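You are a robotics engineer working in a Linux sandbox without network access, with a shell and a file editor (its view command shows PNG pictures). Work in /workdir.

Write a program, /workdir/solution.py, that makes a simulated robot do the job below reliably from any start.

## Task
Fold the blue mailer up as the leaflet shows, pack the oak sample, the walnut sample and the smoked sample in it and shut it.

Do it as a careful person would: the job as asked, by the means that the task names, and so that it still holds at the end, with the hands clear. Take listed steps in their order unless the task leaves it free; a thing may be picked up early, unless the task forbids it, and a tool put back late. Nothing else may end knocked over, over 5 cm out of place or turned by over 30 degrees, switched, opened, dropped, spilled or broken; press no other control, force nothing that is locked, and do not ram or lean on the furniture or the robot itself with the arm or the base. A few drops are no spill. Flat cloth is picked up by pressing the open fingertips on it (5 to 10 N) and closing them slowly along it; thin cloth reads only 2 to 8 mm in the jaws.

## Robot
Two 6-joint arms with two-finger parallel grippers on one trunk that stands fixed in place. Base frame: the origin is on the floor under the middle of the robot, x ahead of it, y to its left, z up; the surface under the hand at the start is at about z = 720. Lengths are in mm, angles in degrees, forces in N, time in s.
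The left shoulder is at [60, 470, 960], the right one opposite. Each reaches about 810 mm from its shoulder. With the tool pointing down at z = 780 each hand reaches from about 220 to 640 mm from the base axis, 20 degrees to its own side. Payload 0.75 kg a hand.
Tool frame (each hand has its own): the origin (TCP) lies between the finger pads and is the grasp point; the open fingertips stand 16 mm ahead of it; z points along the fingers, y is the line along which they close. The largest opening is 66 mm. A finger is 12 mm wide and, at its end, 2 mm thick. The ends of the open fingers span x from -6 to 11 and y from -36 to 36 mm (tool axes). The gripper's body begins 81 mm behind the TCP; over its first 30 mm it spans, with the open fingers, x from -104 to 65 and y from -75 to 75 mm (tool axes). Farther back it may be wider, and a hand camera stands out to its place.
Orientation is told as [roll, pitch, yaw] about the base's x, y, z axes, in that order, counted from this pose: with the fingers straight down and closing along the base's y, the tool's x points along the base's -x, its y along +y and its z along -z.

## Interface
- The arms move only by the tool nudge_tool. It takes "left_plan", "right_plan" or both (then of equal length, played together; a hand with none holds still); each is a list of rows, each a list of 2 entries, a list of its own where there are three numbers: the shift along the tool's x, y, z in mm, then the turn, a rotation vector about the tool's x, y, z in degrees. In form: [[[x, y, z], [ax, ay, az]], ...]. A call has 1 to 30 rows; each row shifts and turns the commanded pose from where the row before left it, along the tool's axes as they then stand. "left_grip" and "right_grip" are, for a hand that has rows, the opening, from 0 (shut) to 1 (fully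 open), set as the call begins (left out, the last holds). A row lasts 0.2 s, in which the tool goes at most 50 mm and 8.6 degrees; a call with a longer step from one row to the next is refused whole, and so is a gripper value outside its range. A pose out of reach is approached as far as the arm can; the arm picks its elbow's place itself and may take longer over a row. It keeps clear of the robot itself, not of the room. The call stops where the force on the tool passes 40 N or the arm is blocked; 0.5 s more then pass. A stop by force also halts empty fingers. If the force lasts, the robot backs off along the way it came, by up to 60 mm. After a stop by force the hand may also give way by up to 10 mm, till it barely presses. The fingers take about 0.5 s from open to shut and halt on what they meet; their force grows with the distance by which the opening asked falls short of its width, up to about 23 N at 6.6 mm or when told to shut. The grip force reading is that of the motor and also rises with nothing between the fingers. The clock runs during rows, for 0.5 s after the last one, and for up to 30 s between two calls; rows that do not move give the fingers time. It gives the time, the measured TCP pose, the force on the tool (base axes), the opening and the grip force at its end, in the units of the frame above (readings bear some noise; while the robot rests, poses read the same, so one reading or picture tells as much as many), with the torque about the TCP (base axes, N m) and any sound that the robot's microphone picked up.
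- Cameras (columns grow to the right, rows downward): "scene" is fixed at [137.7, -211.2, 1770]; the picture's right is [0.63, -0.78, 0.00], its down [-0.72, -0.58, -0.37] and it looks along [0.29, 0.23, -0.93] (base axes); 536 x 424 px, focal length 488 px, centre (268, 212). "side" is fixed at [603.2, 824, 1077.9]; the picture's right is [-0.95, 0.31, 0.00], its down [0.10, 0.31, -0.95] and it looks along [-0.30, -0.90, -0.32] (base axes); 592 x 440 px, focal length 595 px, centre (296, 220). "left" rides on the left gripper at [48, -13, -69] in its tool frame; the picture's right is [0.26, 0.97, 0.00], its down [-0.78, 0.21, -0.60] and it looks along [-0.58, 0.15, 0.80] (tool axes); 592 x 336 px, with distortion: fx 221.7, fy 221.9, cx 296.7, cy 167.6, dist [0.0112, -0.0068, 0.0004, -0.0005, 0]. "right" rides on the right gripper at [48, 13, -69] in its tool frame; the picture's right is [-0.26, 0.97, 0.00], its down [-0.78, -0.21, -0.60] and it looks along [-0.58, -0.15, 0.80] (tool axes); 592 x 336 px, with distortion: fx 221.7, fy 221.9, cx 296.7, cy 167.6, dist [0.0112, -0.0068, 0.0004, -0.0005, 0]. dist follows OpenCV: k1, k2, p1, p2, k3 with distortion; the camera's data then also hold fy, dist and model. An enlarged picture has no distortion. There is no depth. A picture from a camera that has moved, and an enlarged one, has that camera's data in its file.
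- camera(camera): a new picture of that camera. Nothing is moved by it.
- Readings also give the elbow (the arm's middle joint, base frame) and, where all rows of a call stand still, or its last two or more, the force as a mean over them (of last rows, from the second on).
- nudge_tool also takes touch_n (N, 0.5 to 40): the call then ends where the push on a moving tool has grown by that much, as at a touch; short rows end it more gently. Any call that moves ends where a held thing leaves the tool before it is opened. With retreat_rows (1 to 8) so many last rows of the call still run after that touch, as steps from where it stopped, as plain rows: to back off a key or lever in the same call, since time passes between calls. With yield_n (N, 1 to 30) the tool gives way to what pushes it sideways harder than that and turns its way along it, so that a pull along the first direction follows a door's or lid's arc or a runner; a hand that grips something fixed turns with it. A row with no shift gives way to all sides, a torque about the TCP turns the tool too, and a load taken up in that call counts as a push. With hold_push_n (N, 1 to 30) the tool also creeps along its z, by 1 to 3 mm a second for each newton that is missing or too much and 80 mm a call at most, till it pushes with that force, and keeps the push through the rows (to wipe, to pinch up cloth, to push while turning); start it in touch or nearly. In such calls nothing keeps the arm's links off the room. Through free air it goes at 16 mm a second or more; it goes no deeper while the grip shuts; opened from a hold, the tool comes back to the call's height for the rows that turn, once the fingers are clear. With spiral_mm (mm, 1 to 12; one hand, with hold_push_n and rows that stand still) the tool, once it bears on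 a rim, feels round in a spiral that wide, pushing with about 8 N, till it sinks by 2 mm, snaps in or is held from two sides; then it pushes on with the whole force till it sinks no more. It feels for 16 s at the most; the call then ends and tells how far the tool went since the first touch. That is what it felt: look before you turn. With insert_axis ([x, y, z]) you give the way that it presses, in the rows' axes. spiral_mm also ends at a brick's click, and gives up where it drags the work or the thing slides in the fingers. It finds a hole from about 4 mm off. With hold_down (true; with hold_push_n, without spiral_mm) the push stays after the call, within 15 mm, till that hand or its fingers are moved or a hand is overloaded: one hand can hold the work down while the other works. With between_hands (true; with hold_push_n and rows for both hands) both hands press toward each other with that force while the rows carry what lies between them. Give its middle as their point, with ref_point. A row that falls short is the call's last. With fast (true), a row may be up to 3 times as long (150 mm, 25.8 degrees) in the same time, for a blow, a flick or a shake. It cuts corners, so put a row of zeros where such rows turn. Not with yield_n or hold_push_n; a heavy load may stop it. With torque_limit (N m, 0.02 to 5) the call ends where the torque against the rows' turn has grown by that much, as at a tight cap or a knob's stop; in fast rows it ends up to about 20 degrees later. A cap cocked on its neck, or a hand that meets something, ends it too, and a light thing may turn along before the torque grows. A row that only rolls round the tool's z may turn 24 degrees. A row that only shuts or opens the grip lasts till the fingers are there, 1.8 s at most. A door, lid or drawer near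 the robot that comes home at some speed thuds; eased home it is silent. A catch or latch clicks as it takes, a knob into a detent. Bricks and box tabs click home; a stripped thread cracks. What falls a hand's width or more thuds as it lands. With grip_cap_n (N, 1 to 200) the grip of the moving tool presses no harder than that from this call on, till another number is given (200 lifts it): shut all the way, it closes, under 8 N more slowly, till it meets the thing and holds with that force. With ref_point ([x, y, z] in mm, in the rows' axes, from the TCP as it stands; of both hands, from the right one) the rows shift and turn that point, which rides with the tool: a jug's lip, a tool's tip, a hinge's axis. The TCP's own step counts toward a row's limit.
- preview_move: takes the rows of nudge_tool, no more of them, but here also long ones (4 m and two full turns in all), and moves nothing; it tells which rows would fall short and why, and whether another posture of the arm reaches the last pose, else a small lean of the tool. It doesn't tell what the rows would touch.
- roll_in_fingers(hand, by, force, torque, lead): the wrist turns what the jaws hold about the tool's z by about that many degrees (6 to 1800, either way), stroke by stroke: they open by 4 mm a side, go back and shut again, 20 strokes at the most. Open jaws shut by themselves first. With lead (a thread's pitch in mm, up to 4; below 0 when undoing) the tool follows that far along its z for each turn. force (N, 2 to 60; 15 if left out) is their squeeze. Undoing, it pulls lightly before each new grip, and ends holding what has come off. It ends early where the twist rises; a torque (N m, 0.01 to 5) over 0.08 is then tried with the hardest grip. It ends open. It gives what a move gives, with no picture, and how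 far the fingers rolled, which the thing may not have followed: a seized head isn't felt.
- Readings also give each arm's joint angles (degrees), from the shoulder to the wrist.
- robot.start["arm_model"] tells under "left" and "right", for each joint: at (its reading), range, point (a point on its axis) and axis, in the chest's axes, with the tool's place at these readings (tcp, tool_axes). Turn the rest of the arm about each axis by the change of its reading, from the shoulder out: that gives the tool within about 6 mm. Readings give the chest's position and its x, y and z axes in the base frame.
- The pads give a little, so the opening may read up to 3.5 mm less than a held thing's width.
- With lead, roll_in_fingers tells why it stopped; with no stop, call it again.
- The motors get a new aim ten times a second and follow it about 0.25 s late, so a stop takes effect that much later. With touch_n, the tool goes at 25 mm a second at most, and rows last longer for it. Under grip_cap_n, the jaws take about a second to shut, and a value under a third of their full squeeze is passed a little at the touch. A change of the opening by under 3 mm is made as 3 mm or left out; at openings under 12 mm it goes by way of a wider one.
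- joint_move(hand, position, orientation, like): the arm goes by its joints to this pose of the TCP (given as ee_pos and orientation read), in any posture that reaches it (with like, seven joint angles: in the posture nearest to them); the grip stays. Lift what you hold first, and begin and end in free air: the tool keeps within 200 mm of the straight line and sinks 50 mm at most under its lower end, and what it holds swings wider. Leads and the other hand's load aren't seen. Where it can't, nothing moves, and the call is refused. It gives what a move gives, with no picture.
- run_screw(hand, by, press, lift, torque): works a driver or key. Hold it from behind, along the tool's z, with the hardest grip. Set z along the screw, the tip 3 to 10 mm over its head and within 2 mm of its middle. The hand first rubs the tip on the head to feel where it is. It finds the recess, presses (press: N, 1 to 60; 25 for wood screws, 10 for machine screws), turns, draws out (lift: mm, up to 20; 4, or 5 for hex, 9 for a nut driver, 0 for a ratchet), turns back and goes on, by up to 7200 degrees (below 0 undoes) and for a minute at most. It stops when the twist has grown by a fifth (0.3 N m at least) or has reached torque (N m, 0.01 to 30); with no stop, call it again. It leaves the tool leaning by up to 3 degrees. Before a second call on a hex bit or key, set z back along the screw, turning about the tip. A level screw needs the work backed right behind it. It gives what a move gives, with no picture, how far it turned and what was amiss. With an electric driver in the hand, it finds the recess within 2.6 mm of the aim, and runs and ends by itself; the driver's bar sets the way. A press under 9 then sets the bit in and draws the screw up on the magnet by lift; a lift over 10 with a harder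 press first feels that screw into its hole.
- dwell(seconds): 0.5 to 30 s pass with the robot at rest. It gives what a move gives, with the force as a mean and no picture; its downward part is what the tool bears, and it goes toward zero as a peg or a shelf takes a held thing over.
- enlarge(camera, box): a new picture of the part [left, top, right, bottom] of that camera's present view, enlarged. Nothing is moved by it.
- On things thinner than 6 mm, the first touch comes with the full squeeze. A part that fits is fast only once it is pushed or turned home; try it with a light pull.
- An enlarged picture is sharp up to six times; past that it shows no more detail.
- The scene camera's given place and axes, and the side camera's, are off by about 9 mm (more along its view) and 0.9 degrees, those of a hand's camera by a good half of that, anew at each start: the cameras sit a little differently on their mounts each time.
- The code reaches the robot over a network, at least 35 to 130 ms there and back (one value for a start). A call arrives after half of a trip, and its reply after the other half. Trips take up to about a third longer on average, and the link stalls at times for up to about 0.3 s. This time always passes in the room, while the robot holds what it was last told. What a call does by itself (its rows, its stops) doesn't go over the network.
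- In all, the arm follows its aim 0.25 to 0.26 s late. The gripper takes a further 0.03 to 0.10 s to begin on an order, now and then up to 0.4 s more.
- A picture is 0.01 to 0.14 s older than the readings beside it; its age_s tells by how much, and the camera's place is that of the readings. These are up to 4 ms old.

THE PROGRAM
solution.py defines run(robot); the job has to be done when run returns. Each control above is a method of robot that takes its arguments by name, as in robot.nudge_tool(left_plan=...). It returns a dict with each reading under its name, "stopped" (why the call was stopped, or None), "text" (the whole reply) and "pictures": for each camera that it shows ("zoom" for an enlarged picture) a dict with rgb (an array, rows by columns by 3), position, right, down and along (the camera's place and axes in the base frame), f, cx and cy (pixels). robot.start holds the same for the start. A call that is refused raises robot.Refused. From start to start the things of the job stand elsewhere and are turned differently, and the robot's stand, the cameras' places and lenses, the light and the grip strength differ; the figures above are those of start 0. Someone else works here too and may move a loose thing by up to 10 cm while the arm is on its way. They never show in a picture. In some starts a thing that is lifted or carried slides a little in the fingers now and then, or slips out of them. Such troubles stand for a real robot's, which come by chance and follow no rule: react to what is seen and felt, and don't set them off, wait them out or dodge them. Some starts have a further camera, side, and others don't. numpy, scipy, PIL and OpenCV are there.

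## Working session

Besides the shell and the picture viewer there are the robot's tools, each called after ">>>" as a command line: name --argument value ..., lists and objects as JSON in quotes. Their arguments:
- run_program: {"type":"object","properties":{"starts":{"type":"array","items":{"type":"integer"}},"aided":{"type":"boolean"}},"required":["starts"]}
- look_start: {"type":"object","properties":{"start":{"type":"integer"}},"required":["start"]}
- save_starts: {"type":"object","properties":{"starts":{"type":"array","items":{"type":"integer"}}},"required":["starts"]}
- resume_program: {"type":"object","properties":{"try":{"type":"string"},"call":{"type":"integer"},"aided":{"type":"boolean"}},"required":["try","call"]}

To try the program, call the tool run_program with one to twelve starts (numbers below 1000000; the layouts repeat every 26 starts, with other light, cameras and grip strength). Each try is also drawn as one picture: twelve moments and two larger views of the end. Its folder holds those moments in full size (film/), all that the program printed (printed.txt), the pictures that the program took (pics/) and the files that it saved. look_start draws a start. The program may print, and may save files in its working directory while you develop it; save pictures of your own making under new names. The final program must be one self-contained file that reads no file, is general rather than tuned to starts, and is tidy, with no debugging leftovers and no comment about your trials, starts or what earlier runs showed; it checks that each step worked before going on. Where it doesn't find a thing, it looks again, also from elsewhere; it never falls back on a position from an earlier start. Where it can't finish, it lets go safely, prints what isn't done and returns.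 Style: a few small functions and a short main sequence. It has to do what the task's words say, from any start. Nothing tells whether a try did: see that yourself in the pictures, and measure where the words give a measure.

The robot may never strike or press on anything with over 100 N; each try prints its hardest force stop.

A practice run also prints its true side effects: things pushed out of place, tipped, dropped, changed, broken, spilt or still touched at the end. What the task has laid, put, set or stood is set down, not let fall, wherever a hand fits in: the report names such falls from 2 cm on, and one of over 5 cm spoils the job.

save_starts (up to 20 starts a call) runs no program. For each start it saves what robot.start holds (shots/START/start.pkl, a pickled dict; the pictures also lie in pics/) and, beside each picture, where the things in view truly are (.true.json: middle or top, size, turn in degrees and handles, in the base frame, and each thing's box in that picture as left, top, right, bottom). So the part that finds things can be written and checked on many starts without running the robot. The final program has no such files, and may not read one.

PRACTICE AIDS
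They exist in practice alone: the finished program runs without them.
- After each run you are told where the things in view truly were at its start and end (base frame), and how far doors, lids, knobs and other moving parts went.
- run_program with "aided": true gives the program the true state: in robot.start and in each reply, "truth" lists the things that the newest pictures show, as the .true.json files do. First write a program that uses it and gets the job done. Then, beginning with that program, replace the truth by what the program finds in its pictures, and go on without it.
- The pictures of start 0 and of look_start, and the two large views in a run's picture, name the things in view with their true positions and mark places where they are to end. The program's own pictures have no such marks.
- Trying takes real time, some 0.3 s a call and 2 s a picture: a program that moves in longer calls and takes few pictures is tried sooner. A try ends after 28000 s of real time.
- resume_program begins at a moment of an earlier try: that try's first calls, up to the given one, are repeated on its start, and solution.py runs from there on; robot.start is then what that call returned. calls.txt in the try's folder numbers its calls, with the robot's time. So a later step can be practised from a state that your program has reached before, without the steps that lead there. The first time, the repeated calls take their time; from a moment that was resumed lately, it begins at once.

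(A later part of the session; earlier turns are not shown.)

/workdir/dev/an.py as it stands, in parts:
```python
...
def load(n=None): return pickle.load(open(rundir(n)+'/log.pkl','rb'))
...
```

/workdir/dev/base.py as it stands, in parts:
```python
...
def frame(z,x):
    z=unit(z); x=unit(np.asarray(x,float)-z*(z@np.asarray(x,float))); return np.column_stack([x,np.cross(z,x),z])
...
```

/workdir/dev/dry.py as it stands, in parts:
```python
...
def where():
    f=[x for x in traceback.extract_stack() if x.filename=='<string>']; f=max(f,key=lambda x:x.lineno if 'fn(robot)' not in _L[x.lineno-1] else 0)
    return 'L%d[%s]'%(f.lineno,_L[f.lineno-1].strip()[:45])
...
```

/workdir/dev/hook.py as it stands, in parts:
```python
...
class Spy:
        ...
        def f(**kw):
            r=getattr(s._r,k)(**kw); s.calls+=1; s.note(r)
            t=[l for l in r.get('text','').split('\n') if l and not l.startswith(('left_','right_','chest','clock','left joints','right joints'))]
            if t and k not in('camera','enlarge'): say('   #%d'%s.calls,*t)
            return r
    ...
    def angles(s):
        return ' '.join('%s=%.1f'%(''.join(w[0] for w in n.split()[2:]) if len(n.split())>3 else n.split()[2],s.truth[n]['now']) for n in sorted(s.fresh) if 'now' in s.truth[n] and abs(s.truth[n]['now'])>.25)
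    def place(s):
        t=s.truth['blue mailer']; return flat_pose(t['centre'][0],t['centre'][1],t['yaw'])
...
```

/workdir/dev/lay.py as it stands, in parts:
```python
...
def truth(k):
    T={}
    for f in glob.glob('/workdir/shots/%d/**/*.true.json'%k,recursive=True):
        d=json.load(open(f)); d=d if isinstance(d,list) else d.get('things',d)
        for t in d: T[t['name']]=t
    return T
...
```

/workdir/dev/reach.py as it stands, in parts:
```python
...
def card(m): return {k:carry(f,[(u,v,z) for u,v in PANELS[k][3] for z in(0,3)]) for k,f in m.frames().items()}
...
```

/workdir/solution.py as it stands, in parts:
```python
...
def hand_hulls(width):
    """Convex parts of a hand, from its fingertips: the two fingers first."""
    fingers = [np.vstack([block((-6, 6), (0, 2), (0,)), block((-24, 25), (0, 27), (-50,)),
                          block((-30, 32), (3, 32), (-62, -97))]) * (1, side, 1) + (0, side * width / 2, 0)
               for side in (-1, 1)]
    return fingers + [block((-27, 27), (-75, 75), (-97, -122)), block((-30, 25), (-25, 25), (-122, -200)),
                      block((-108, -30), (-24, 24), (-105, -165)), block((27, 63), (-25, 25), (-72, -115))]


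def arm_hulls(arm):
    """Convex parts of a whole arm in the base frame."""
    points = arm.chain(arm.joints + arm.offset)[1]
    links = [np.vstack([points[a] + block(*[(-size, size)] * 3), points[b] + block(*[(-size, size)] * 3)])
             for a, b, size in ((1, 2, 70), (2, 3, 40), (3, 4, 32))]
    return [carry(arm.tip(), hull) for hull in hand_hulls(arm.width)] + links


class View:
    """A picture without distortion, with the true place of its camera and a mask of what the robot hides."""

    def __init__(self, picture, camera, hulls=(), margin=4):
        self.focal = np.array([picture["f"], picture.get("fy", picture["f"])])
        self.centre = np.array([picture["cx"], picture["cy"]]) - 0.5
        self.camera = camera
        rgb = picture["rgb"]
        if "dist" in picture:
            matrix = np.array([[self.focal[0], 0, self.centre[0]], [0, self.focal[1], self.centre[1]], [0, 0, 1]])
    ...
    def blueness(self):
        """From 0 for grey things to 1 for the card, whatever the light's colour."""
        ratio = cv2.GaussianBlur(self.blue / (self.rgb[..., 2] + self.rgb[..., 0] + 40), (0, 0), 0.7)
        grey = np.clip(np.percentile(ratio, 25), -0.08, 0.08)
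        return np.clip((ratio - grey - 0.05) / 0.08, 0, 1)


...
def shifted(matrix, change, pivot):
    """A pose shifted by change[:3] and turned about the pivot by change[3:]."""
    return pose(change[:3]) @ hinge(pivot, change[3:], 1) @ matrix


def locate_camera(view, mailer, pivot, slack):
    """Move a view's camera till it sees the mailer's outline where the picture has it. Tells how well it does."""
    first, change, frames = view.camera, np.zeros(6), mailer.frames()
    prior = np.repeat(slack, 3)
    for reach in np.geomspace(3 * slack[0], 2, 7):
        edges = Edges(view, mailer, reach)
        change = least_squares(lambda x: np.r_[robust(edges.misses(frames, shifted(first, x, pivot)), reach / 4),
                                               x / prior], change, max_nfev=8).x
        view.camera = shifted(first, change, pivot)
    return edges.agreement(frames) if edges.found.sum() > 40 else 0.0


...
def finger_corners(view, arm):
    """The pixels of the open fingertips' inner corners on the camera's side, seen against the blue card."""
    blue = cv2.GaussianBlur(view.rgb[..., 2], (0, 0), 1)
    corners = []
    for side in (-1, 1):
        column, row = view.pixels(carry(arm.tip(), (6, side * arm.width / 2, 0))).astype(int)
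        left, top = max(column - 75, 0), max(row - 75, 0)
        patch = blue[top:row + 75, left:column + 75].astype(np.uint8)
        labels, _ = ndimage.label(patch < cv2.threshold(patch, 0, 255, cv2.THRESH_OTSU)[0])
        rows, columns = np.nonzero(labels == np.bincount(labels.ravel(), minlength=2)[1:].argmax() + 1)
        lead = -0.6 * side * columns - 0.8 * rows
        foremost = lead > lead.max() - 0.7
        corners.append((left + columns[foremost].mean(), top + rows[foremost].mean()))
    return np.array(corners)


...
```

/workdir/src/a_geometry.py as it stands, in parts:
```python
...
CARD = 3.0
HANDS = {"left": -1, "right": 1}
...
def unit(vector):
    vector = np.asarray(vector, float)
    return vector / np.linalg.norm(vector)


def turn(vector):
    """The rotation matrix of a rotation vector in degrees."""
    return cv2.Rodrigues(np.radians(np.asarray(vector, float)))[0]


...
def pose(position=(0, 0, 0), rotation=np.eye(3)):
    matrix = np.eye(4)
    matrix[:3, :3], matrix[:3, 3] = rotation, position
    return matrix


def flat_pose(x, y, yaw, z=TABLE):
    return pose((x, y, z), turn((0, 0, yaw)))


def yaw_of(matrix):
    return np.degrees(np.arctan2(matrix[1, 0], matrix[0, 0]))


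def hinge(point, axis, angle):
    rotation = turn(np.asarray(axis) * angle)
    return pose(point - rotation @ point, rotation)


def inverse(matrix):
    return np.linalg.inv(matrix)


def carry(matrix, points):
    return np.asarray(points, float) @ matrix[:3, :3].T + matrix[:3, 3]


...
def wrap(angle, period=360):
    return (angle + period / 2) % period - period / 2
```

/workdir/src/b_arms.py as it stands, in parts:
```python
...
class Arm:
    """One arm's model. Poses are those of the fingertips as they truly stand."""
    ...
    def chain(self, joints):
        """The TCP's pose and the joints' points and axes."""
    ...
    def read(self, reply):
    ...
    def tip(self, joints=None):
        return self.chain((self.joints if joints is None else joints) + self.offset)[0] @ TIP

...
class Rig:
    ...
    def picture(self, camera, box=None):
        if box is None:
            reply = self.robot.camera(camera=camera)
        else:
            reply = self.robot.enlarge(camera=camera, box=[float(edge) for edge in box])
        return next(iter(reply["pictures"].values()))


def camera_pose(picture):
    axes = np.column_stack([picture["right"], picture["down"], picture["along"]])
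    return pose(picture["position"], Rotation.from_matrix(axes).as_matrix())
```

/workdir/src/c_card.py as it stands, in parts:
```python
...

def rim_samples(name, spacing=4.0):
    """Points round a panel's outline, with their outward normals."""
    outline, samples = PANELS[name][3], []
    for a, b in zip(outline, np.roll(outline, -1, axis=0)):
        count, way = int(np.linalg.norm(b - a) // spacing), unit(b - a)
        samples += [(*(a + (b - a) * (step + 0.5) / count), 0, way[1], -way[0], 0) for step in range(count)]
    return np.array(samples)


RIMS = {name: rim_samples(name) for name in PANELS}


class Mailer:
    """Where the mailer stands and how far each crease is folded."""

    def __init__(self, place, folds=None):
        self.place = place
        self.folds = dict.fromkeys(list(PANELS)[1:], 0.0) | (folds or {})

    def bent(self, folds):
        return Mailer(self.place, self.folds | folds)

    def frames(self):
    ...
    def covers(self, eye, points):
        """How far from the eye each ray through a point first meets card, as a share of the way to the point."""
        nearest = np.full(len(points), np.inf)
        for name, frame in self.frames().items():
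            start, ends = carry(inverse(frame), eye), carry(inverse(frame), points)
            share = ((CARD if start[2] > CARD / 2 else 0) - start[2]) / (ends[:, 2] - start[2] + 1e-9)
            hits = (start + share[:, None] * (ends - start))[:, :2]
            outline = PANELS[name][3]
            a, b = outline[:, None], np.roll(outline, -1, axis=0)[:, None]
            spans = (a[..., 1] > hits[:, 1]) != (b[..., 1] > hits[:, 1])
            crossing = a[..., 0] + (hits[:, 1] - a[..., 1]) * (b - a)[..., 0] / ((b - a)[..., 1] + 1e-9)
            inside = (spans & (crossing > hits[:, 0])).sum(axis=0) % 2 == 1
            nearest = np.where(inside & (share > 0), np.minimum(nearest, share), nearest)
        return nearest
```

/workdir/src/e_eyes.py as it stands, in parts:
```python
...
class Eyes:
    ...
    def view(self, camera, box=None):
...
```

View /workdir/dev/a.png

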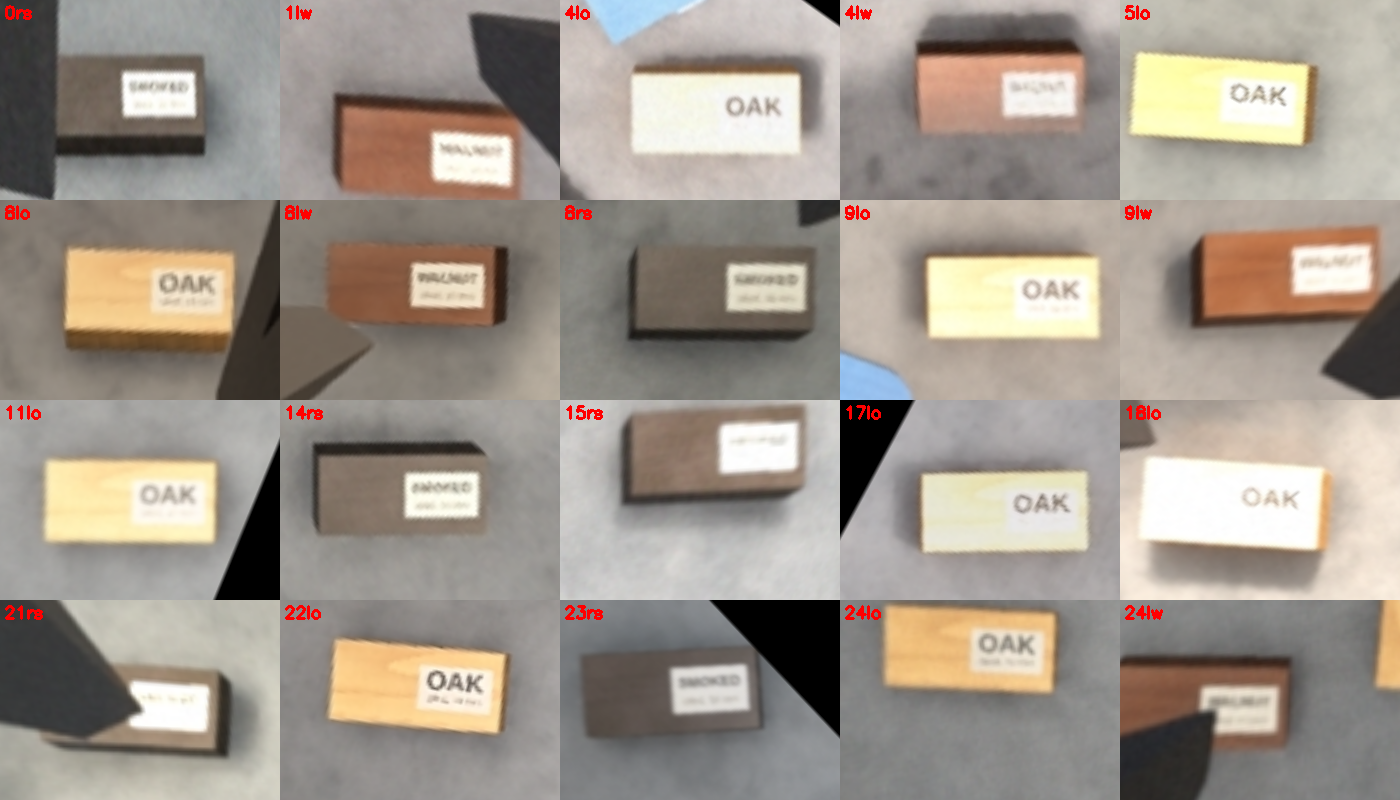

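```bash
cd /workdir; cp -r src dev/src_old; python3 - <<'E'
s=open('src/c_card.py').read()
old=s[s.index('def rim_samples'):s.index('class Mailer')]
new='''def rim_samples(name, spacing=4.0):
    """Points round a panel's outline, their outward normals, and which of them lie on a cut edge."""
    outline, points, normals = PANELS[name][3], [], []
    for a, b in zip(outline, np.roll(outline, -1, axis=0)):
        count, way = int(np.linalg.norm(b - a) // spacing), unit(b - a)
        points += [(*(a + (b - a) * (step + 0.5) / count), 0) for step in range(count)]
        normals += [(way[1], -way[0], 0)] * count
    beyond = (np.array(points) + np.array(normals))[:, :2]
    joined = np.any([inside(outline, beyond) for *_, outline in PANELS.values()], axis=0)
    return np.array(points), np.array(normals), ~joined


RIMS = {name: rim_samples(name) for name in PANELS}


def hanging_on(name, apart=()):
    """A panel and all that swing with it, but for those that hang on the panels named apart."""
    children = [child for child, (parent, *_) in PANELS.items() if parent == name and child not in apart]
    return [name] + [panel for child in children for panel in hanging_on(child, apart)]


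'''
s=s.replace(old,new)
old=s[s.index('            hits = (start'):]
new='''            hits = inside(PANELS[name][3], (start + share[:, None] * (ends - start))[:, :2])
            nearest = np.where(hits & (share > 0), np.minimum(nearest, share), nearest)
        return nearest

    def corners(self):
        """Each panel's outline in the base frame."""
        return [carry(frame, np.insert(PANELS[name][3], 2, CARD, axis=1)) for name, frame in self.frames().items()]

'''
s=s.replace(old,new)
open('src/c_card.py','w').write(s)
s=open('src/a_geometry.py').read()
s=s.replace('''    return (angle + period / 2) % period - period / 2
''','''    return (angle + period / 2) % period - period / 2


def heading(angle):
    return turn((0, 0, angle))[:, 0]


def shift(matrix, x=0.0, y=0.0, z=0.0):
    return pose((x, y, z)) @ matrix


def block(xs, ys, zs):
    return np.array([(x, y, z) for x in xs for y in ys for z in zs], float)


def inside(outline, points):
    """Which points of a plane lie within an outline."""
    a, b = outline[:, None], np.roll(outline, -1, axis=0)[:, None]
    spans = (a[..., 1] > points[:, 1]) != (b[..., 1] > points[:, 1])
    crossing = a[..., 0] + (points[:, 1] - a[..., 1]) * (b - a)[..., 0] / ((b - a)[..., 1] + 1e-9)
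    return (spans & (crossing > points[:, 0])).sum(axis=0) % 2 == 1
''')
open('src/a_geometry.py','w').write(s)
E
cat > src/d_vision.py <<'E'

# ---------------------------------------------------------------- pictures

BEAM = block((0, 182), (-560, 560), (820, 880))         # the robot's own stand


def hand_hulls(width):
    """Convex parts of a hand, from its fingertips: the two fingers first."""
    fingers = [np.vstack([block((-6, 6), (0, 2), (0,)), block((-24, 25), (0, 27), (-50,)),
                          block((-30, 32), (3, 32), (-62, -97))]) * (1, side, 1) + (0, side * width / 2, 0)
               for side in (-1, 1)]
    return fingers + [block((-27, 27), (-75, 75), (-97, -122)), block((-30, 25), (-25, 25), (-122, -200)),
                      block((-108, -30), (-24, 24), (-105, -165)), block((27, 63), (-25, 25), (-72, -115))]


def arm_hulls(arm):
    """Convex parts of a whole arm in the base frame."""
    points = arm.chain(arm.joints + arm.offset)[1]
    links = [np.vstack([points[a] + block(*[(-size, size)] * 3), points[b] + block(*[(-size, size)] * 3)])
             for a, b, size in ((1, 2, 70), (2, 3, 40), (3, 4, 32))]
    return [carry(arm.tip(), hull) for hull in hand_hulls(arm.width)] + links


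def fill(hull):
    """Points all through a convex part."""
    shares = np.linspace(0, 1, 12)[:, None, None, None]
    return (hull[:, None] * shares + hull * (1 - shares)).reshape(-1, 3)


def level_grid(middle, half, step):
    """A square of points on a level plane: rows along y, columns along x."""
    steps = np.arange(-half, half + step / 2, step)
    return np.dstack(np.meshgrid(middle[0] + steps, middle[1] + steps, middle[2]))


class View:
    """A picture without distortion, with the true place of its camera and a mask of what the robot hides."""

    def __init__(self, picture, camera, hulls=(), margin=4):
        self.focal = np.array([picture["f"], picture.get("fy", picture["f"])])
        self.centre = np.array([picture["cx"], picture["cy"]]) - 0.5
        self.camera = camera
        rgb = picture["rgb"]
        if "dist" in picture:
            matrix = np.array([[self.focal[0], 0, self.centre[0]], [0, self.focal[1], self.centre[1]], [0, 0, 1]])
            rgb = cv2.undistort(rgb, matrix, np.array(picture["dist"]))
        self.rgb = rgb.astype(np.float32)
        self.blue = 300 * (self.rgb[..., 2] - self.rgb[..., 0]) / (self.rgb[..., 2] + self.rgb[..., 0] + 40)
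        self.hidden = np.ones(self.blue.shape, np.uint8)
        self.hidden[1:-1, 1:-1] = 0
        for hull in hulls:
            self.hide(hull)
        self.hidden = cv2.dilate(self.hidden, np.ones((2 * margin + 1,) * 2, np.uint8))

    def hide(self, hull):
        points = fill(hull)
        points = points[carry(inverse(self.camera), points)[:, 2] > 8]
        if len(points) > 2:
            cv2.fillConvexPoly(self.hidden, cv2.convexHull(self.pixels(points).astype(np.int32)), 1)

    def pixels(self, points, camera=None):
        local = carry(inverse(self.camera if camera is None else camera), points)
        return self.centre + self.focal * local[..., :2] / np.maximum(local[..., 2:], 1)

    def sample(self, image, pixels, outside=0):
        pixels = pixels.astype(np.float32)
        return cv2.remap(image, pixels[..., 0], pixels[..., 1], cv2.INTER_LINEAR, borderValue=(outside,) * 4)

    def at(self, image, grid):
        """An image's values at a grid of points in the room, and which of these are seen."""
        pixels = self.pixels(grid)
        return self.sample(image, pixels), self.sample(self.hidden, pixels, 1) == 0

    def blueness(self):
        """From 0 for grey things to 1 for the card, whatever the light's colour."""
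        blue = cv2.GaussianBlur(self.blue, (0, 0), 0.7)
        grey = np.clip(np.percentile(blue, 25), -24, 24)
        return np.clip((blue - grey - 15) / 24, 0, 1)


def finger_corners(view, arm):
    """The pixels of the open fingertips' inner corners on the camera's side, seen against the blue card."""
    blue = cv2.GaussianBlur(view.rgb[..., 2], (0, 0), 1)
    corners = []
    for side in (-1, 1):
        column, row = view.pixels(carry(arm.tip(), (6, side * arm.width / 2, 0))).astype(int)
        left, top = max(column - 75, 0), max(row - 75, 0)
        patch = blue[top:row + 75, left:column + 75].astype(np.uint8)
        labels, _ = ndimage.label(patch < cv2.threshold(patch, 0, 255, cv2.THRESH_OTSU)[0])
        rows, columns = np.nonzero(labels == np.bincount(labels.ravel(), minlength=2)[1:].argmax() + 1)
        lead = -0.6 * side * columns - 0.8 * rows
        foremost = lead > lead.max() - 0.7
        corners.append((left + columns[foremost].mean(), top + rows[foremost].mean()))
    return np.array(corners)


# ---------------------------------------------------------------- seeing the mailer

class Edges:
    """Points of the panels' outlines that a view should show, matched to the edges of the blue in it."""

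    def __init__(self, view, mailer, reach, names=PANELS):
        self.view, eye, frames = view, view.camera[:3, 3], mailer.frames()
        self.flat = {name: RIMS[name][0] + (0, 0, CARD * (carry(inverse(frames[name]), eye)[2] > CARD / 2))
                     for name in names}
        points = self.points(frames)
        normals = np.vstack([RIMS[name][1] @ frames[name][:3, :3].T for name in names])
        along = np.vstack([np.cross(RIMS[name][1], (0, 0, 1)) @ frames[name][:3, :3].T for name in names])
        pixels = view.pixels(points)
        way = view.pixels(points + along) - pixels
        self.normals = way[:, ::-1] * (1, -1) / (np.linalg.norm(way, axis=1, keepdims=True) + 1e-9)
        self.normals *= np.sign(((view.pixels(points + normals) - pixels) * self.normals).sum(axis=1, keepdims=True))
        depth = carry(inverse(view.camera), points)[:, 2]
        self.scale = np.maximum(depth, 20) / view.focal[0]
        outward = (self.normals @ view.camera[:3, :2].T) * np.maximum(2 * self.scale, 4)[:, None]
        facing = (normals * (eye - points)).sum(axis=1) / np.linalg.norm(eye - points, axis=1)
        brown = np.concatenate([RIMS[name][2] for name in names]) & (CARD * facing > np.maximum(self.scale, 1))
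        self.shown = ((depth > 25) & (np.linalg.norm(way, axis=1) * self.scale > 0.3)
                      & (view.sample(view.hidden, pixels[None], 1)[0] == 0)
                      & (mailer.covers(eye, points - 0.3 * normals) > 1 - 2.5 / np.maximum(depth, 25))
                      & (brown | np.isinf(mailer.covers(eye, points + outward))))
        offsets, strength = self.search(pixels, reach / self.scale)
        self.found = self.shown & (strength > 7)
        self.targets = pixels + offsets[:, None] * self.normals

    def points(self, frames):
        return np.vstack([carry(frames[name], flat) for name, flat in self.flat.items()])

    def search(self, pixels, reach):
        """Along each normal, how far off the blue falls most steeply, and how steeply."""
        reach = np.clip(reach, 2, 60)[:, None]
        steps = np.arange(-reach.max() - 4, reach.max() + 4, 0.5)
        lines = pixels[:, None] + steps[:, None] * self.normals[:, None]
        fall = -2 * ndimage.gaussian_filter1d(self.view.sample(self.view.blue, lines), 2.5, axis=1, order=1)
        fall *= self.view.sample(self.view.hidden, lines, 1) == 0
        peaks = (fall > np.roll(fall, 1, axis=1)) & (fall >= np.roll(fall, -1, axis=1)) & (np.abs(steps) <= reach)
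        best = (peaks * fall * np.exp(-0.5 * (steps / reach) ** 2)).argmax(axis=1).clip(1, len(steps) - 2)
        before, peak, after = (fall[np.arange(len(best)), best + step] for step in (-1, 0, 1))
        fine = np.clip((before - after) / (2 * (before - 2 * peak + after) - 1e-6), -1, 1)
        real = (before > 0) & (after > 0) & peaks[np.arange(len(best)), best]
        return steps[best] + 0.5 * fine, np.where(real, 2 * peak, 0)

    def misses(self, frames, camera=None, drift=(0, 0)):
        """How far, in mm, each matched point lies from its edge, if the picture has drifted by so many mm."""
        offsets = self.view.pixels(self.points(frames)[self.found], camera) - self.targets[self.found]
        return ((offsets * self.scale[self.found, None] + drift) * self.normals[self.found]).sum(axis=1)

    def tally(self, frames, within=2.0):
        """How many points lie on an edge, and how many should."""
        return np.array([np.exp(-(self.misses(frames) / within) ** 4).sum(), self.shown.sum()])


def robust(misses, scale):
    return misses / (scale + np.abs(misses) / 2)


def shifted(matrix, change, pivot):
    """A pose shifted by change[:3] and turned about the pivot by change[3:]."""
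    return pose(change[:3]) @ hinge(pivot, change[3:], 1) @ matrix


def locate_camera(view, mailer, pivot, slack):
    """Move a view's camera till it sees the mailer's outline where the picture has it. Tells how well it does."""
    first, change, frames = view.camera, np.zeros(6), mailer.frames()
    prior = np.repeat(slack, 3)
    for reach in np.geomspace(3 * slack[0], 2, 7):
        edges = Edges(view, mailer, reach)
        change = least_squares(lambda x: np.r_[robust(edges.misses(frames, shifted(first, x, pivot)), reach / 4),
                                               x / prior], change, max_nfev=8).x
        view.camera = shifted(first, change, pivot)
    matched, shown = Edges(view, mailer, 3).tally(frames)
    return matched / shown if matched > 40 else 0.0


def search_mailer(view, guess, distance, swing, step=4.0):
    """The place, within a distance and a swing of the guess, where the mailer best covers the blue in a view."""
    eye, middle, half = view.camera[:3, 3], guess.place[:3, 3] + (0, 0, CARD), 80
    grid = level_grid(middle, step * (distance // step + half), step)
    blue, seen = view.at(view.blueness(), grid)
    evidence, best = ((2 * blue - 1) * seen).astype(np.float32), (-np.inf,)
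    for yaw in yaw_of(guess.place) + np.arange(-swing, swing + 1, 3):
        shape = np.zeros((2 * half + 1,) * 2, np.float32)
        for corners in Mailer(flat_pose(*middle[:2], yaw), guess.folds).corners():
            cast = eye + (corners - eye) * (eye[2] - middle[2]) / (eye[2] - corners[:, 2:])
            cv2.fillPoly(shape, [np.round((cast - middle)[:, :2] / step + half).astype(np.int32)], 1)
        _, score, _, (column, row) = cv2.minMaxLoc(cv2.matchTemplate(evidence, shape, cv2.TM_CCORR))
        best = max(best, (score, *grid[row + half, column + half, :2], yaw))
    return Mailer(flat_pose(*best[1:]), guess.folds)


def refine(views, guess, names, reach):
    """Fit the mailer's place and the creases of the named panels to their edges in the views."""
    creases = [name for name in names if name != "floor"]
    start = np.r_[guess.place[:2, 3], yaw_of(guess.place), [guess.folds[name] for name in creases],
                  np.zeros(2 * len(views))]
    slack = np.r_[15, 15, 4, [3] * len(creases), [1.0] * 2 * len(views)]

    def mailer(x):
        return Mailer(flat_pose(*x[:3]), guess.folds | dict(zip(creases, x[3:])))

    def misses(x, edges, scale):
        frames, drifts = mailer(x).frames(), x[3 + len(creases):].reshape(-1, 2)
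        return np.concatenate([0.5 * robust(own.misses(frames, drift=drift), scale)
                               for own, drift in zip(edges, drifts)] + [(x - start) / slack])

    best = start
    for near in np.geomspace(reach, 3, int(np.log(reach / 3) / 0.45) + 2):
        edges = [Edges(view, mailer(best), near, names) for view in views]
        best = least_squares(misses, best, max_nfev=5, x_scale=slack, args=(edges, near / 4)).x
    return mailer(best)


def tally(views, mailer, names=PANELS, within=2.5):
    """How many points of the named panels' outlines lie on an edge in the views, and how many should."""
    return sum(Edges(view, mailer, 1.5 * within, names).tally(mailer.frames(), within) for view in views)


def support(views, mailer, names=PANELS, within=2.5):
    return tally(views, mailer, names, within) @ (1, -0.4)


def scan_crease(views, mailer, name, panels, low, high):
    """Fold a crease to the angle between low and high at which the given panels best meet the edges in the views."""
    _, pivot, way, _ = PANELS[name]
    radius = max(((PANELS[panel][3] - pivot[:2]) @ way[:2]).max() for panel in panels)
    return max((mailer.bent({name: angle}) for angle in np.arange(low, high, np.degrees(3.5 / max(radius, 50)))),
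               key=lambda bent: support(views, bent, panels, 3))


def fit_mailer(views, guess, loose, distance):
    """The mailer as the views show it; the first is from above. loose gives, for some creases, a span of angles."""
    steady = hanging_on("floor", loose)
    fits = []
    for start in (guess, search_mailer(views[0], guess, distance, distance / 4)):
        mailer = refine(views, start, steady, 10)
        for name in (name for name in PANELS if name in loose):
            mailer = scan_crease(views, mailer, name, hanging_on(name, loose), *loose[name])
        fits.append(refine(views, mailer, list(PANELS), 7))
        matched, shown = tally(views, fits[-1])
        if matched > 0.85 * shown:
            break
    return max(fits, key=lambda fit: support(views, fit))


# ---------------------------------------------------------------- seeing the samples

WOODS = ("oak", "walnut", "smoked")
SAMPLE = np.array([84.0, 40.0, 16.0])
LABEL = (19.5, 36, 23)                                  # its middle along the sample, its length and its width


def edge_field(view, grid):
    """At each point of a level grid, the way of the edge that is seen there, as a vector at twice its angle."""
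    rgb, seen = view.at(cv2.GaussianBlur(view.rgb, (0, 0), 0.6), grid)
    step = grid[0, 1, 0] - grid[0, 0, 0]
    shades = cv2.GaussianBlur(np.log(rgb + 20), (0, 0), max(0.6, 1.2 / step))
    down, right = np.gradient(shades, axis=(0, 1)) / np.float32(max(step, 1.5) ** 0.5 * step ** 0.5)
    field = np.dstack([(right ** 2 - down ** 2).mean(axis=2), (2 * right * down).mean(axis=2)])
    return field * (seen / ((right ** 2 + down ** 2).mean(axis=2) + 0.012 ** 2))[..., None], seen


def sample_pattern(yaw, step):
    """The edge field of a sample's top with its label, which counts for half as much."""
    half = int(52 / step)
    x, y, _ = (level_grid((0, 0, 0), half * step, step) @ turn((0, 0, yaw))).transpose(2, 0, 1)
    pattern = np.zeros(x.shape)
    for middle, length, width, weight in ((0, *SAMPLE[:2], 1), (*LABEL, 0.5)):
        along, aside = np.abs(x - middle) - length / 2, np.abs(y) - width / 2
        pattern += weight * (np.clip(1 - np.abs(along) / step, 0, 1) * (aside < -2) * 1.5
                             - np.clip(1 - np.abs(aside) / step, 0, 1) * (along < -2))
    return (pattern[..., None] * heading(2 * yaw)[:2] / np.abs(pattern).sum()).astype(np.float32)


def match_samples(view, middle, half, step, yaws):
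    """Poses of sample tops on a level square, each with how well it fits (1 at most), the best first."""
    grid = level_grid(middle, half + int(52 / step) * step, step)
    field = edge_field(view, grid)[0].astype(np.float32)
    scores = np.array([cv2.matchTemplate(field, sample_pattern(yaw, step), cv2.TM_CCORR) for yaw in yaws])
    best, rim = scores.max(axis=0), int(52 / step)
    peaks = np.argwhere((best == ndimage.maximum_filter(best, int(50 / step))) & (best > 0.3))
    return sorted(((best[row, column], flat_pose(*grid[row + rim, column + rim, :2],
                                                 yaws[scores[:, row, column].argmax()], middle[2]))
                   for row, column in peaks), key=lambda peak: -peak[0])


def wood_of(view, top):
    """Which wood a sample's top shows, or None."""
    colours = [view.at(view.rgb, carry(top, points)[None]) for points in (
        block(range(-34, -5, 4), range(-12, 13, 4), (0,)), block(range(-60, 61, 6), (-36, 36), (0,)))]
    wood, around = (np.log(np.median(rgb[0], axis=0) + 5) for rgb, _ in colours)
    red, green, blue = wood - around
    return red, green, blue
E
cat > dev/s2.py <<'E'
from lay import *
import time
np.set_printoptions(precision=2,suppress=True,linewidth=200)
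res=[]
for k in range(26):
    T=truth(k); st=pickle.load(open('/workdir/shots/%d/start.pkl'%k,'rb')); arms={n:Arm(n,st) for n in HANDS}
    for cam in('scene','left','right'):
        p=st['pictures'][cam]
        hulls=[BEAM]+[h for a in arms.values() if a.name!=cam for h in arm_hulls(a)]+(arm_hulls(arms[cam])[:2] if cam in arms else [])
        v=View(p,camera_pose(p),hulls); t0=time.time()
        c=[x for y in(-280,280) for x in match_samples(v,(460,y,736),280,2.5,np.arange(0,360,7.5))]
        out='%2d %s %.1fs'%(k,cam[0],time.time()-t0); fp=[]
        for sc,P in c:
            near=[s for s in WOODS if s+' sample' in T and np.linalg.norm(np.array(T[s+' sample']['centre'][:2])-P[:2,3])<32]
            if near:
                r,g,b=wood_of(v,P); res.append((near[0],sc,r,g,b,k)); out+=' %s%.2f(%.0f)'%(near[0][0],sc,wrap(yaw_of(P)-T[near[0]+' sample']['yaw']))
            else: fp.append((sc,*P[:2,3]))
        print(out,'| FP',*['%.2f@%d,%d'%f for f in sorted(fp)[::-1][:2]])
pickle.dump(res,open('/tmp/res.pkl','wb'))
for s in WOODS:
    A=np.array([r[1:] for r in res if r[0]==s and r[1]>0.5]); F=np.c_[A[:,2],A[:,1]-A[:,2],A[:,2]-A[:,3]]
    print(s,len(A),'G, R-G, G-B: min',F.min(0),'med',np.median(F,0),'max',F.max(0))
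E
cd dev; python3 s2.py
```

```text
 0 s 0.8s w0.78(3) o0.41(-174) w0.41(-170) | FP 0.50@722,447 0.43@627,175
 0 l 0.8s o0.84(6) w0.78(3) | FP 0.53@690,165 0.52@642,185
 0 r 0.8s s0.64(-0) s0.40(-180) | FP 0.42@670,-145 0.41@665,-62
 1 s 0.8s s0.73(-3) s0.44(-176) o0.47(179) | FP 0.46@692,487 0.44@672,-95
 1 l 0.8s w0.79(-4) w0.35(18) | FP 0.65@685,222 0.49@560,255
 1 r 0.8s | FP 0.38@730,-177 0.37@720,-242
 2 s 0.8s o0.85(4) w0.78(2) | FP 0.48@675,42 0.40@545,195
 2 l 0.8s o0.86(4) o0.34(-176) | FP 0.46@447,320 0.45@735,382
 2 r 0.8s s0.66(1) | FP 0.41@697,-32 0.40@722,50
 3 s 0.8s s0.66(4) s0.37(-176) w0.30(-178) | FP 0.42@665,67 0.39@662,-27
 3 l 0.8s w0.69(-6) o0.63(-0) w0.41(174) | FP 0.35@675,217 0.33@402,302
 3 r 0.8s s0.31(-4) | FP 0.44@692,65 0.37@682,-92
 4 s 0.8s s0.55(-0) | FP 0.47@675,-27 0.42@662,-220
 4 l 0.8s w0.78(-1) o0.76(2) | FP 0.58@665,205 0.49@625,217
 4 r 0.8s o0.43(-178) | FP 0.67@630,-260 0.41@720,-62
 5 s 0.9s w0.59(-2) o0.43(-2) o0.31(-92) | FP 0.58@480,-310 0.49@670,-150
 5 l 0.8s o0.86(-2) | FP 0.50@632,90 0.46@670,82
 5 r 0.9s s0.43(176) | FP 0.76@505,-367 0.50@710,-195
 6 s 0.8s o0.84(2) w0.77(-0) | FP 0.49@705,-107 0.48@730,222
 6 l 0.8s o0.91(-6) w0.48(-8) | FP 0.47@717,520 0.38@470,170
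 6 r 0.8s s0.37(-177) | FP 0.82@367,-160 0.41@677,-72
 7 s 0.8s | FP 0.45@692,550 0.43@680,470
 7 l 0.9s w0.75(-2) o0.61(-3) | FP 0.62@690,37 0.47@652,57
 7 r 0.8s s0.43(1) | FP 0.49@707,-70 0.41@690,-237
 8 s 0.8s o0.67(2) | FP 0.49@657,-65 0.48@640,-142
 8 l 0.8s w0.80(-4) o0.70(2) | FP 0.49@715,170 0.49@667,170
 8 r 0.8s s0.65(1) | FP 0.43@700,-132 0.41@662,-132
 9 s 0.8s s0.41(-4) s0.36(86) w0.42(5) | FP 0.55@662,-235 0.54@662,-207
 9 l 0.8s o0.82(3) w0.59(5) | FP 0.42@455,555 0.34@420,202
 9 r 0.8s s0.32(-4) | FP 0.57@690,-105 0.51@642,-102
10 s 0.8s w0.82(0) | FP 0.46@632,-220 0.43@652,-132
10 l 0.8s o0.75(6) w0.47(8) | FP 0.49@630,505 0.38@395,530
10 r 0.8s s0.53(-4) | FP 0.64@740,40 0.49@682,-97
11 s 0.8s s0.48(2) o0.71(0) w0.47(3) | FP 0.43@675,-207 0.40@662,-265
11 l 0.8s o0.88(0) w0.73(-4) | FP 0.46@737,82 0.44@380,507
11 r 0.8s s0.46(-178) | FP 0.52@665,-120 0.49@627,-107
12 s 0.8s s0.35(2) w0.78(-4) | FP 0.47@690,-267 0.41@732,460
12 l 0.8s o0.82(3) w0.38(-176) o0.36(-177) | FP 0.72@622,157 0.44@392,497
12 r 0.7s s0.77(2) | FP 0.53@730,-170 0.49@682,-172
13 s 0.7s o0.77(-2) w0.77(4) | FP 0.45@680,-60 0.41@677,-140
13 l 0.8s w0.80(-3) o0.78(-2) | FP 0.44@717,542 0.42@627,305
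13 r 0.8s s0.52(-3) s0.41(-176) | FP 0.50@730,5 0.49@677,2
14 s 0.8s | FP 0.46@707,-77 0.44@740,167
14 l 0.8s w0.33(174) | FP 0.74@435,295 0.73@687,155
14 r 0.8s s0.77(2) s0.43(-178) | FP 0.42@705,-160 0.41@655,-95
15 s 0.8s o0.35(-0) | FP 0.47@667,-122 0.42@662,-27
15 l 0.7s o0.80(-0) w0.69(-2) w0.31(-2) | FP 0.62@710,117 0.47@670,135
15 r 0.8s s0.79(3) | FP 0.43@420,-375 0.42@725,-117
16 s 0.8s o0.89(-1) w0.74(2) w0.39(-178) | FP 0.55@665,-135 0.54@662,-105
16 l 0.7s w0.78(2) o0.73(-1) | FP 0.72@697,142 0.51@707,-2
16 r 0.7s s0.79(-4) w0.31(-13) | FP 0.49@705,-175 0.42@425,-372
17 s 0.7s w0.85(1) w0.45(-178) o0.34(-178) | FP 0.46@707,-155 0.42@530,107
17 l 0.8s o0.82(2) w0.75(1) w0.48(-178) | FP 0.51@737,110 0.41@427,500
17 r 0.7s s0.73(0) | FP 0.43@695,-22 0.41@725,-125
18 s 0.8s s0.66(4) | FP 0.49@687,-37 0.46@700,210
18 l 0.7s o0.66(-7) w0.45(176) | FP 0.57@712,190 0.49@672,215
18 r 0.8s s0.34(-176) | FP 0.44@685,70 0.41@690,35
19 s 0.7s s0.41(-3) w0.40(180) | FP 0.40@662,-42 0.40@635,495
19 l 0.7s w0.85(-0) o0.85(-4) | FP 0.67@680,205 0.50@645,60
19 r 0.7s s0.81(4) | FP 0.44@647,-220 0.37@412,-280
20 s 0.7s s0.33(-180) w0.40(1) | FP 0.44@735,395 0.42@635,-90
20 l 0.8s o0.87(-4) w0.79(1) o0.39(-177) | FP 0.61@685,132 0.49@650,152
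20 r 0.8s s0.82(0) | FP 0.54@655,-167 0.45@525,-317
21 s 0.7s s0.40(-178) o0.80(2) w0.77(4) | FP 0.47@682,225 0.44@682,-122
21 l 0.8s o0.81(2) w0.77(-4) | FP 0.61@730,222 0.49@692,240
21 r 0.7s s0.46(-6) | FP 0.41@707,-102 0.35@442,-135
22 s 0.8s s0.80(-2) w0.30(-88) | FP 0.51@217,260 0.46@507,-215
22 l 0.7s o0.86(-1) w0.82(-6) | FP 0.46@620,255 0.45@445,545
22 r 0.7s | FP 0.58@665,17 0.54@477,-255
23 s 0.8s s0.81(-2) o0.87(-4) w0.42(176) o0.37(176) | FP 0.56@662,25 0.50@647,-210
23 l 0.8s o0.86(-4) w0.80(-4) o0.30(-4) | FP 0.55@732,37 0.53@690,62
23 r 0.8s s0.72(6) | FP 0.40@682,-255 0.40@672,-170
24 s 0.8s s0.76(3) w0.83(-2) o0.50(-6) | FP 0.43@522,312 0.40@650,-130
24 l 0.7s o0.87(-6) w0.41(-9) | FP 0.51@667,477 0.47@630,445
24 r 0.7s | FP 0.47@652,-37 0.41@302,-105
25 s 0.7s w0.43(-180) | FP 0.45@690,135 0.44@665,-110
25 l 0.7s w0.79(-7) o0.56(-4) | FP 0.45@687,112 0.38@657,137
25 r 0.7s s0.41(-180) | FP 0.49@675,-35 0.44@400,-207
oak 33 G, R-G, G-B: min [ 0.24 -0.08 -0.09] med [0.37 0.07 0.29] max [0.51 0.24 0.45]
walnut 29 G, R-G, G-B: min [-0.4   0.22  0.12] med [-0.2   0.32  0.21] max [0.19 0.43 0.36]
smoked 20 G, R-G, G-B: min [-0.45  0.09  0.06] med [-0.31  0.12  0.09] max [0.14 0.17 0.15]
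```

```bash
cd /workdir; cat runs/036_start25/log.txt | cut -c1-260; echo; cat runs/034_start25/log.txt | cut -c1-220; echo; cat runs/042_start25/log.txt | cut -c1-250; ls runs/042_start25
```

```text
#367 w48 bw=88.7 fw=90.3 liw=26.6 llw=1.2 low=90.3 lwt=98.8 riw=97.2 rlw=15.8 row=89.6 rwt=82.1 [[401.0, -7.0, 721.0], -89.0, 0]
#369 w38 bw=88.7 fw=90.3 liw=44.3 llw=1.2 low=90.2 lwt=99.0 riw=97.2 rlw=15.8 row=89.6 rwt=82.1 [[404.0, -14.0, 721.0], -89.0, 0]
#371 w28 bw=88.7 fw=90.3 liw=60.6 llw=1.2 low=89.0 lwt=97.4 riw=97.2 rlw=15.8 row=89.6 rwt=82.1 [[404.0, -10.0, 721.0], -89.0, 0]
#373 w20 bw=88.7 fw=90.3 liw=72.5 llw=1.2 low=89.0 lwt=91.1 riw=97.2 rlw=15.8 row=89.6 rwt=82.1 [[404.0, -12.0, 721.0], -89.0, 0]
width 8.2
    left at [-80.    1.8  18.8] err [5.  2.  3.6] F [9.9 4.4 0.5]
#376 shut bw=88.8 fw=90.3 liw=109.5 llw=1.2 low=90.0 lwt=70.6 riw=97.2 rlw=15.8 row=89.6 rwt=82.1 [[406.0, -14.0, 722.0], -88.0, 1]
width 8.2
   #378 heard: click
    left at [-82.5   0.3   4.3] err [ 2.5  0.5 -0.9] F [-1.1 -1.2 12.6]
#379 slid bw=89.1 fw=90.3 liw=96.6 llw=1.2 low=89.6 lwt=83.8 riw=97.2 rlw=15.8 row=89.6 rwt=82.1 [[406.0, -11.0, 721.0], -87.0, 0]
#384 open bw=89.4 fw=90.2 liw=95.9 llw=1.2 low=89.6 lwt=83.4 rfe=89.5 rlw=15.8 rwt=82.1 box [[409.0, -16.0, 721.0], -87.0, 0]
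#392 pressed bw=89.4 fw=90.2 liw=84.3 llw=1.2 low=89.7 lwt=95.1 riw=97.2 rlw=15.8 rwt=82.1 [[409.0, -16.0, 721.0], -87.0, 0]
#395 off bw=89.4 fw=90.2 liw=84.4 llw=1.2 low=89.6 lwt=95.0 rfe=89.5 rlw=15.8 rwt=82.1 [[409.0, -16.0, 722.0], -86.0, 0]
#398 tray fw=90.2 liw=84.4 llw=1.2 low=89.6 lwt=95.0 riw=97.2 rlw=15.8 row=89.6 rwt=82.1 box [[409.0, -16.0, 722.0], -86.0, 0]

pinch 1.8
#337 lifted bw=88.6 fw=90.2 lbe=88.0 lfe=89.7 llw=1.3 lid=0.3 riw=97.2 rlw=15.8 row=89.6 rwt=82.1 [[394.0, -12.0, 732.0], -87.0, 1]
    left at [-181.9  -12.8   22.1] err [-1.6 -0.8 -0. ] F [-4.4 -5.5  3.8]
#343 under bw=88.6 fw=90.2 lbe=88.0 lfe=89.7 low=0.5 riw=97.2 rlw=15.8 row=89.6 rwt=82.1 [[397.0, -10.0, 737.0], -87.0, 1]
#345 9 bw=88.6 fw=90.2 lbe=88.0 lfe=89.7 liw=1.5 low=3.7 lwt=1.8 riw=97.2 rlw=15.8 row=89.6 rwt=82.1 [[398.0, -10.0, 737.0], -88.0, 1]
#348 down bw=88.6 fw=90.4 lbe=88.0 lfe=89.7 liw=3.9 llw=1.3 low=8.4 lwt=4.5 riw=97.2 row=89.6 rwt=82.1 [[398.0, -9.0, 722.0], -87.0, 0]
#350 45 bw=88.6 fw=90.3 lbe=88.0 lfe=89.7 liw=8.2 llw=1.3 low=38.4 lwt=9.1 riw=97.2 row=89.6 rwt=82.1 [[398.0, -9.0, 722.0], -87.0, 0]
#352 up fw=90.3 lfe=90.0 liw=6.3 llw=1.3 low=90.4 lwt=7.7 lid=0.3 riw=97.2 row=89.6 rwt=82.1 [[398.0, -9.0, 722.0], -87.0, 0]
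#355 rel bw=88.6 fw=90.3 lbe=88.6 lfe=90.0 liw=1.4 lwt=1.4 lid=0.3 riw=97.2 rlw=15.8 row=89.6 rwt=82.1 [[398.0, -9.0, 722.0], -87.0, 0]
#360 p75 fw=90.2 lbe=90.0 lfe=90.1 liw=15.9 llw=1.2 low=90.4 lwt=61.6 riw=97.2 row=89.6 rwt=82.1 [[401.0, -12.0, 721.0], -89.0, 0]
#365 p120 bw=88.7 fw=90.3 lbe=90.0 lfe=90.1 liw=31.6 llw=1.2 low=90.4 lwt=99.5 rlw=15.8 rwt=82.1 [[401.0, -13.0, 721.0], -89.0, 0]
   #368 stopped in row 2 (left hand): the held thing left the tool; the commanded pose is now the measured one
#370 w22 bw=88.7 fw=90.3 lbe=89.8 lfe=90.0 liw=58.2 llw=1.2 low=90.3 lwt=99.0 riw=97.2 rlw=15.8 [[401.0, -8.0, 721.0], -88.0, 0]
width 17.2
#373 shut bw=88.7 fw=90.3 lbe=89.4 lfe=89.4 liw=72.9 llw=1.2 low=89.0 lwt=90.8 rlw=15.8 rwt=82.1 [[401.0, -9.0, 723.0], -88.0, 1]
width 18.0
    left at [-81.9   2.5  23.1] err [3.1 2.7 9.9] F [-3.  -3.6 14.3]
#376 slid bw=88.7 fw=90.3 lbe=89.4 lfe=89.4 liw=73.1 llw=1.2 low=89.0 lwt=90.6 riw=97.2 rlw=15.8 [[402.0, -7.0, 721.0], -88.0, 0]
#381 open bw=88.8 fw=90.3 lbe=89.2 lfe=89.3 liw=59.5 llw=1.2 low=87.2 lwt=81.2 riw=97.2 rlw=15.8 box [[396.0, 16.0, 754.0], -89.0, 22]
#389 pressed bw=88.8 fw=90.2 lbe=89.5 lfe=89.5 liw=107.7 llw=1.2 low=89.9 lwt=72.4 riw=97.2 rlw=15.8 [[383.0, 30.0, 728.0], -88.0, 3]
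#392 off bw=88.8 fw=90.2 lbe=89.5 lfe=89.5 liw=107.1 llw=1.2 low=89.9 lwt=73.1 rlw=15.8 rwt=82.1 [[395.0, 17.0, 790.0], -88.0, 2]

#587 straddle fw=89.9 lfe=89.4 liw=84.8 llw=90.3 low=89.6 lwt=94.5 lid=49.8 riw=97.3 rlw=90.5 rwt=82.0 tf=66.5 box [[369.0, -10.0, 721.0], -93.0, 0]
    right at [ 16.1 -31.3 108.7] err [-0.1 -1.7 -2.8] F [-10.8   5.4  -2.2]
#590 w45 fw=89.9 lfe=89.5 liw=84.8 llw=90.3 low=89.6 lwt=94.5 lid=53.4 rfe=89.5 rlw=90.5 rwt=82.0 tf=77.6 [[369.0, -10.0, 721.0], -93.0, 0]
    right at [ 16.2 -28.9 106. ] err [-0.  -2.8 -3.3] F [-9.6  3.2 -2.1]
#593 w39 fw=89.9 lfe=89.5 liw=84.8 llw=90.3 low=89.6 lwt=94.5 lid=55.3 rfe=89.5 rlw=90.5 rwt=81.9 tf=90.5 [[369.0, -10.0, 721.0], -93.0, 0]
    right at [ 15.5 -26.7 105. ] err [-0.8 -3.9 -3.4] F [-5.9  2.6 -2.9]
#596 w33 fw=89.9 lfe=89.4 liw=84.8 llw=90.3 low=89.6 lwt=94.5 lid=57.3 rfe=89.5 rlw=90.4 rwt=81.9 tf=99.9 [[369.0, -10.0, 721.0], -92.0, 0]
    right at [ 14.7 -25.2 104.4] err [-1.6 -5.8 -3.9] F [-0.6 -2.3  4.6]
#599 w27 fw=89.9 lfe=89.4 liw=84.8 llw=90.3 low=89.6 lwt=94.5 lid=59.3 rfe=89.5 rlw=90.4 rwt=81.9 tf=109.2 [[370.0, -10.0, 721.0], -92.0, 0]
#600 squeezed fw=89.9 lfe=89.4 liw=84.8 llw=90.3 low=89.6 lwt=94.5 lid=59.3 rfe=89.5 rlw=90.4 rwt=81.9 tf=109.2 box [[370.0, -10.0, 721.0], -92.0, 0]
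    right at [ 14.6 -28.8  96.2] err [-1.6 -4.3 -3.1] F [-0.7 -1.3  5. ]
#602 l57 fw=89.9 lfe=89.4 liw=84.8 llw=90.3 low=89.6 lwt=94.5 lid=65.1 rfe=89.5 rlw=90.4 rwt=81.9 tf=109.3 box [[371.0, -10.0, 721.0], -92.0, 0]
    right at [ 13.5 -30.3  91.6] err [-2.8 -1.9  1.9] F [ 0.5 -2.9  9.3]
#604 l64 fw=89.9 lfe=89.4 liw=84.8 llw=90.3 low=89.5 lwt=94.5 lid=66.1 rfe=89.4 rlw=90.4 rwt=81.9 tf=109.8 box [[371.0, -10.0, 721.0], -91.0, 0]
#607 w38 fw=89.7 lfe=89.5 liw=84.9 llw=90.3 low=89.7 lwt=94.4 lid=67.3 rfe=89.5 rlw=90.4 rwt=81.8 tf=103.7 [[371.0, -10.0, 721.0], -91.0, 0]
#609 w50 fw=89.7 lfe=89.5 liw=84.9 llw=90.3 low=89.6 lwt=94.4 lid=69.7 rfe=89.5 rlw=90.4 rwt=81.8 tf=103.4 box [[371.0, -10.0, 721.0], -91.0, 0]
    right at [ 20.5 -48.2  60.8] err [ 4.3  3.  -2.8] F [11.  -4.9  8.6]
#611 90 fw=89.3 lfe=89.5 liw=84.9 llw=90.3 low=89.6 lwt=94.4 lid=91.5 rfe=89.4 rlw=90.4 rwt=81.8 tf=88.1 box [[371.0, -10.0, 721.0], -91.0, 0]
    right at [ 20.7 -48.2  60.7] err [ 4.4  3.  -2.9] F [ 7.  -3.6 15.6]
#614 pressed fw=89.2 lfe=89.5 liw=84.9 llw=90.3 low=89.6 lwt=94.4 lid=91.5 rfe=89.4 rlw=90.4 rwt=81.8 tf=88.1 box [[371.0, -10.0, 721.0], -91.0, 0]
#619 off bw=91.1 fw=89.3 lfe=89.5 liw=84.9 llw=90.3 low=89.6 lwt=94.4 lid=91.4 rlw=90.4 rwt=81.8 tf=88.2 box [[371.0, -10.0, 721.0], -91.0, 0]
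#621 later bw=91.1 fw=89.3 lfe=89.4 liw=85.0 llw=90.2 low=89.6 lwt=94.4 lid=91.1 rlw=90.4 rwt=81.8 tf=88.5 [[371.0, -10.0, 721.0], -91.0, 0]
calls.txt
ck_587.pkl
ck_590.pkl
ck_593.pkl
ck_596.pkl
ck_599.pkl
ck_600.pkl
ck_602.pkl
ck_604.pkl
ck_607.pkl
ck_609.pkl
ck_611.pkl
ck_614.pkl
ck_619.pkl
ck_621.pkl
film
film.png
joints.pkl
log.txt
pics
printed.txt
solution.py
v001_straddle.jpg
v002_squeezed.jpg
v003_l57.jpg
v004_l64.jpg
v005_w50.jpg
v006_90.jpg
v007_pressed.jpg
v008_off.jpg
v009_off.jpg
```

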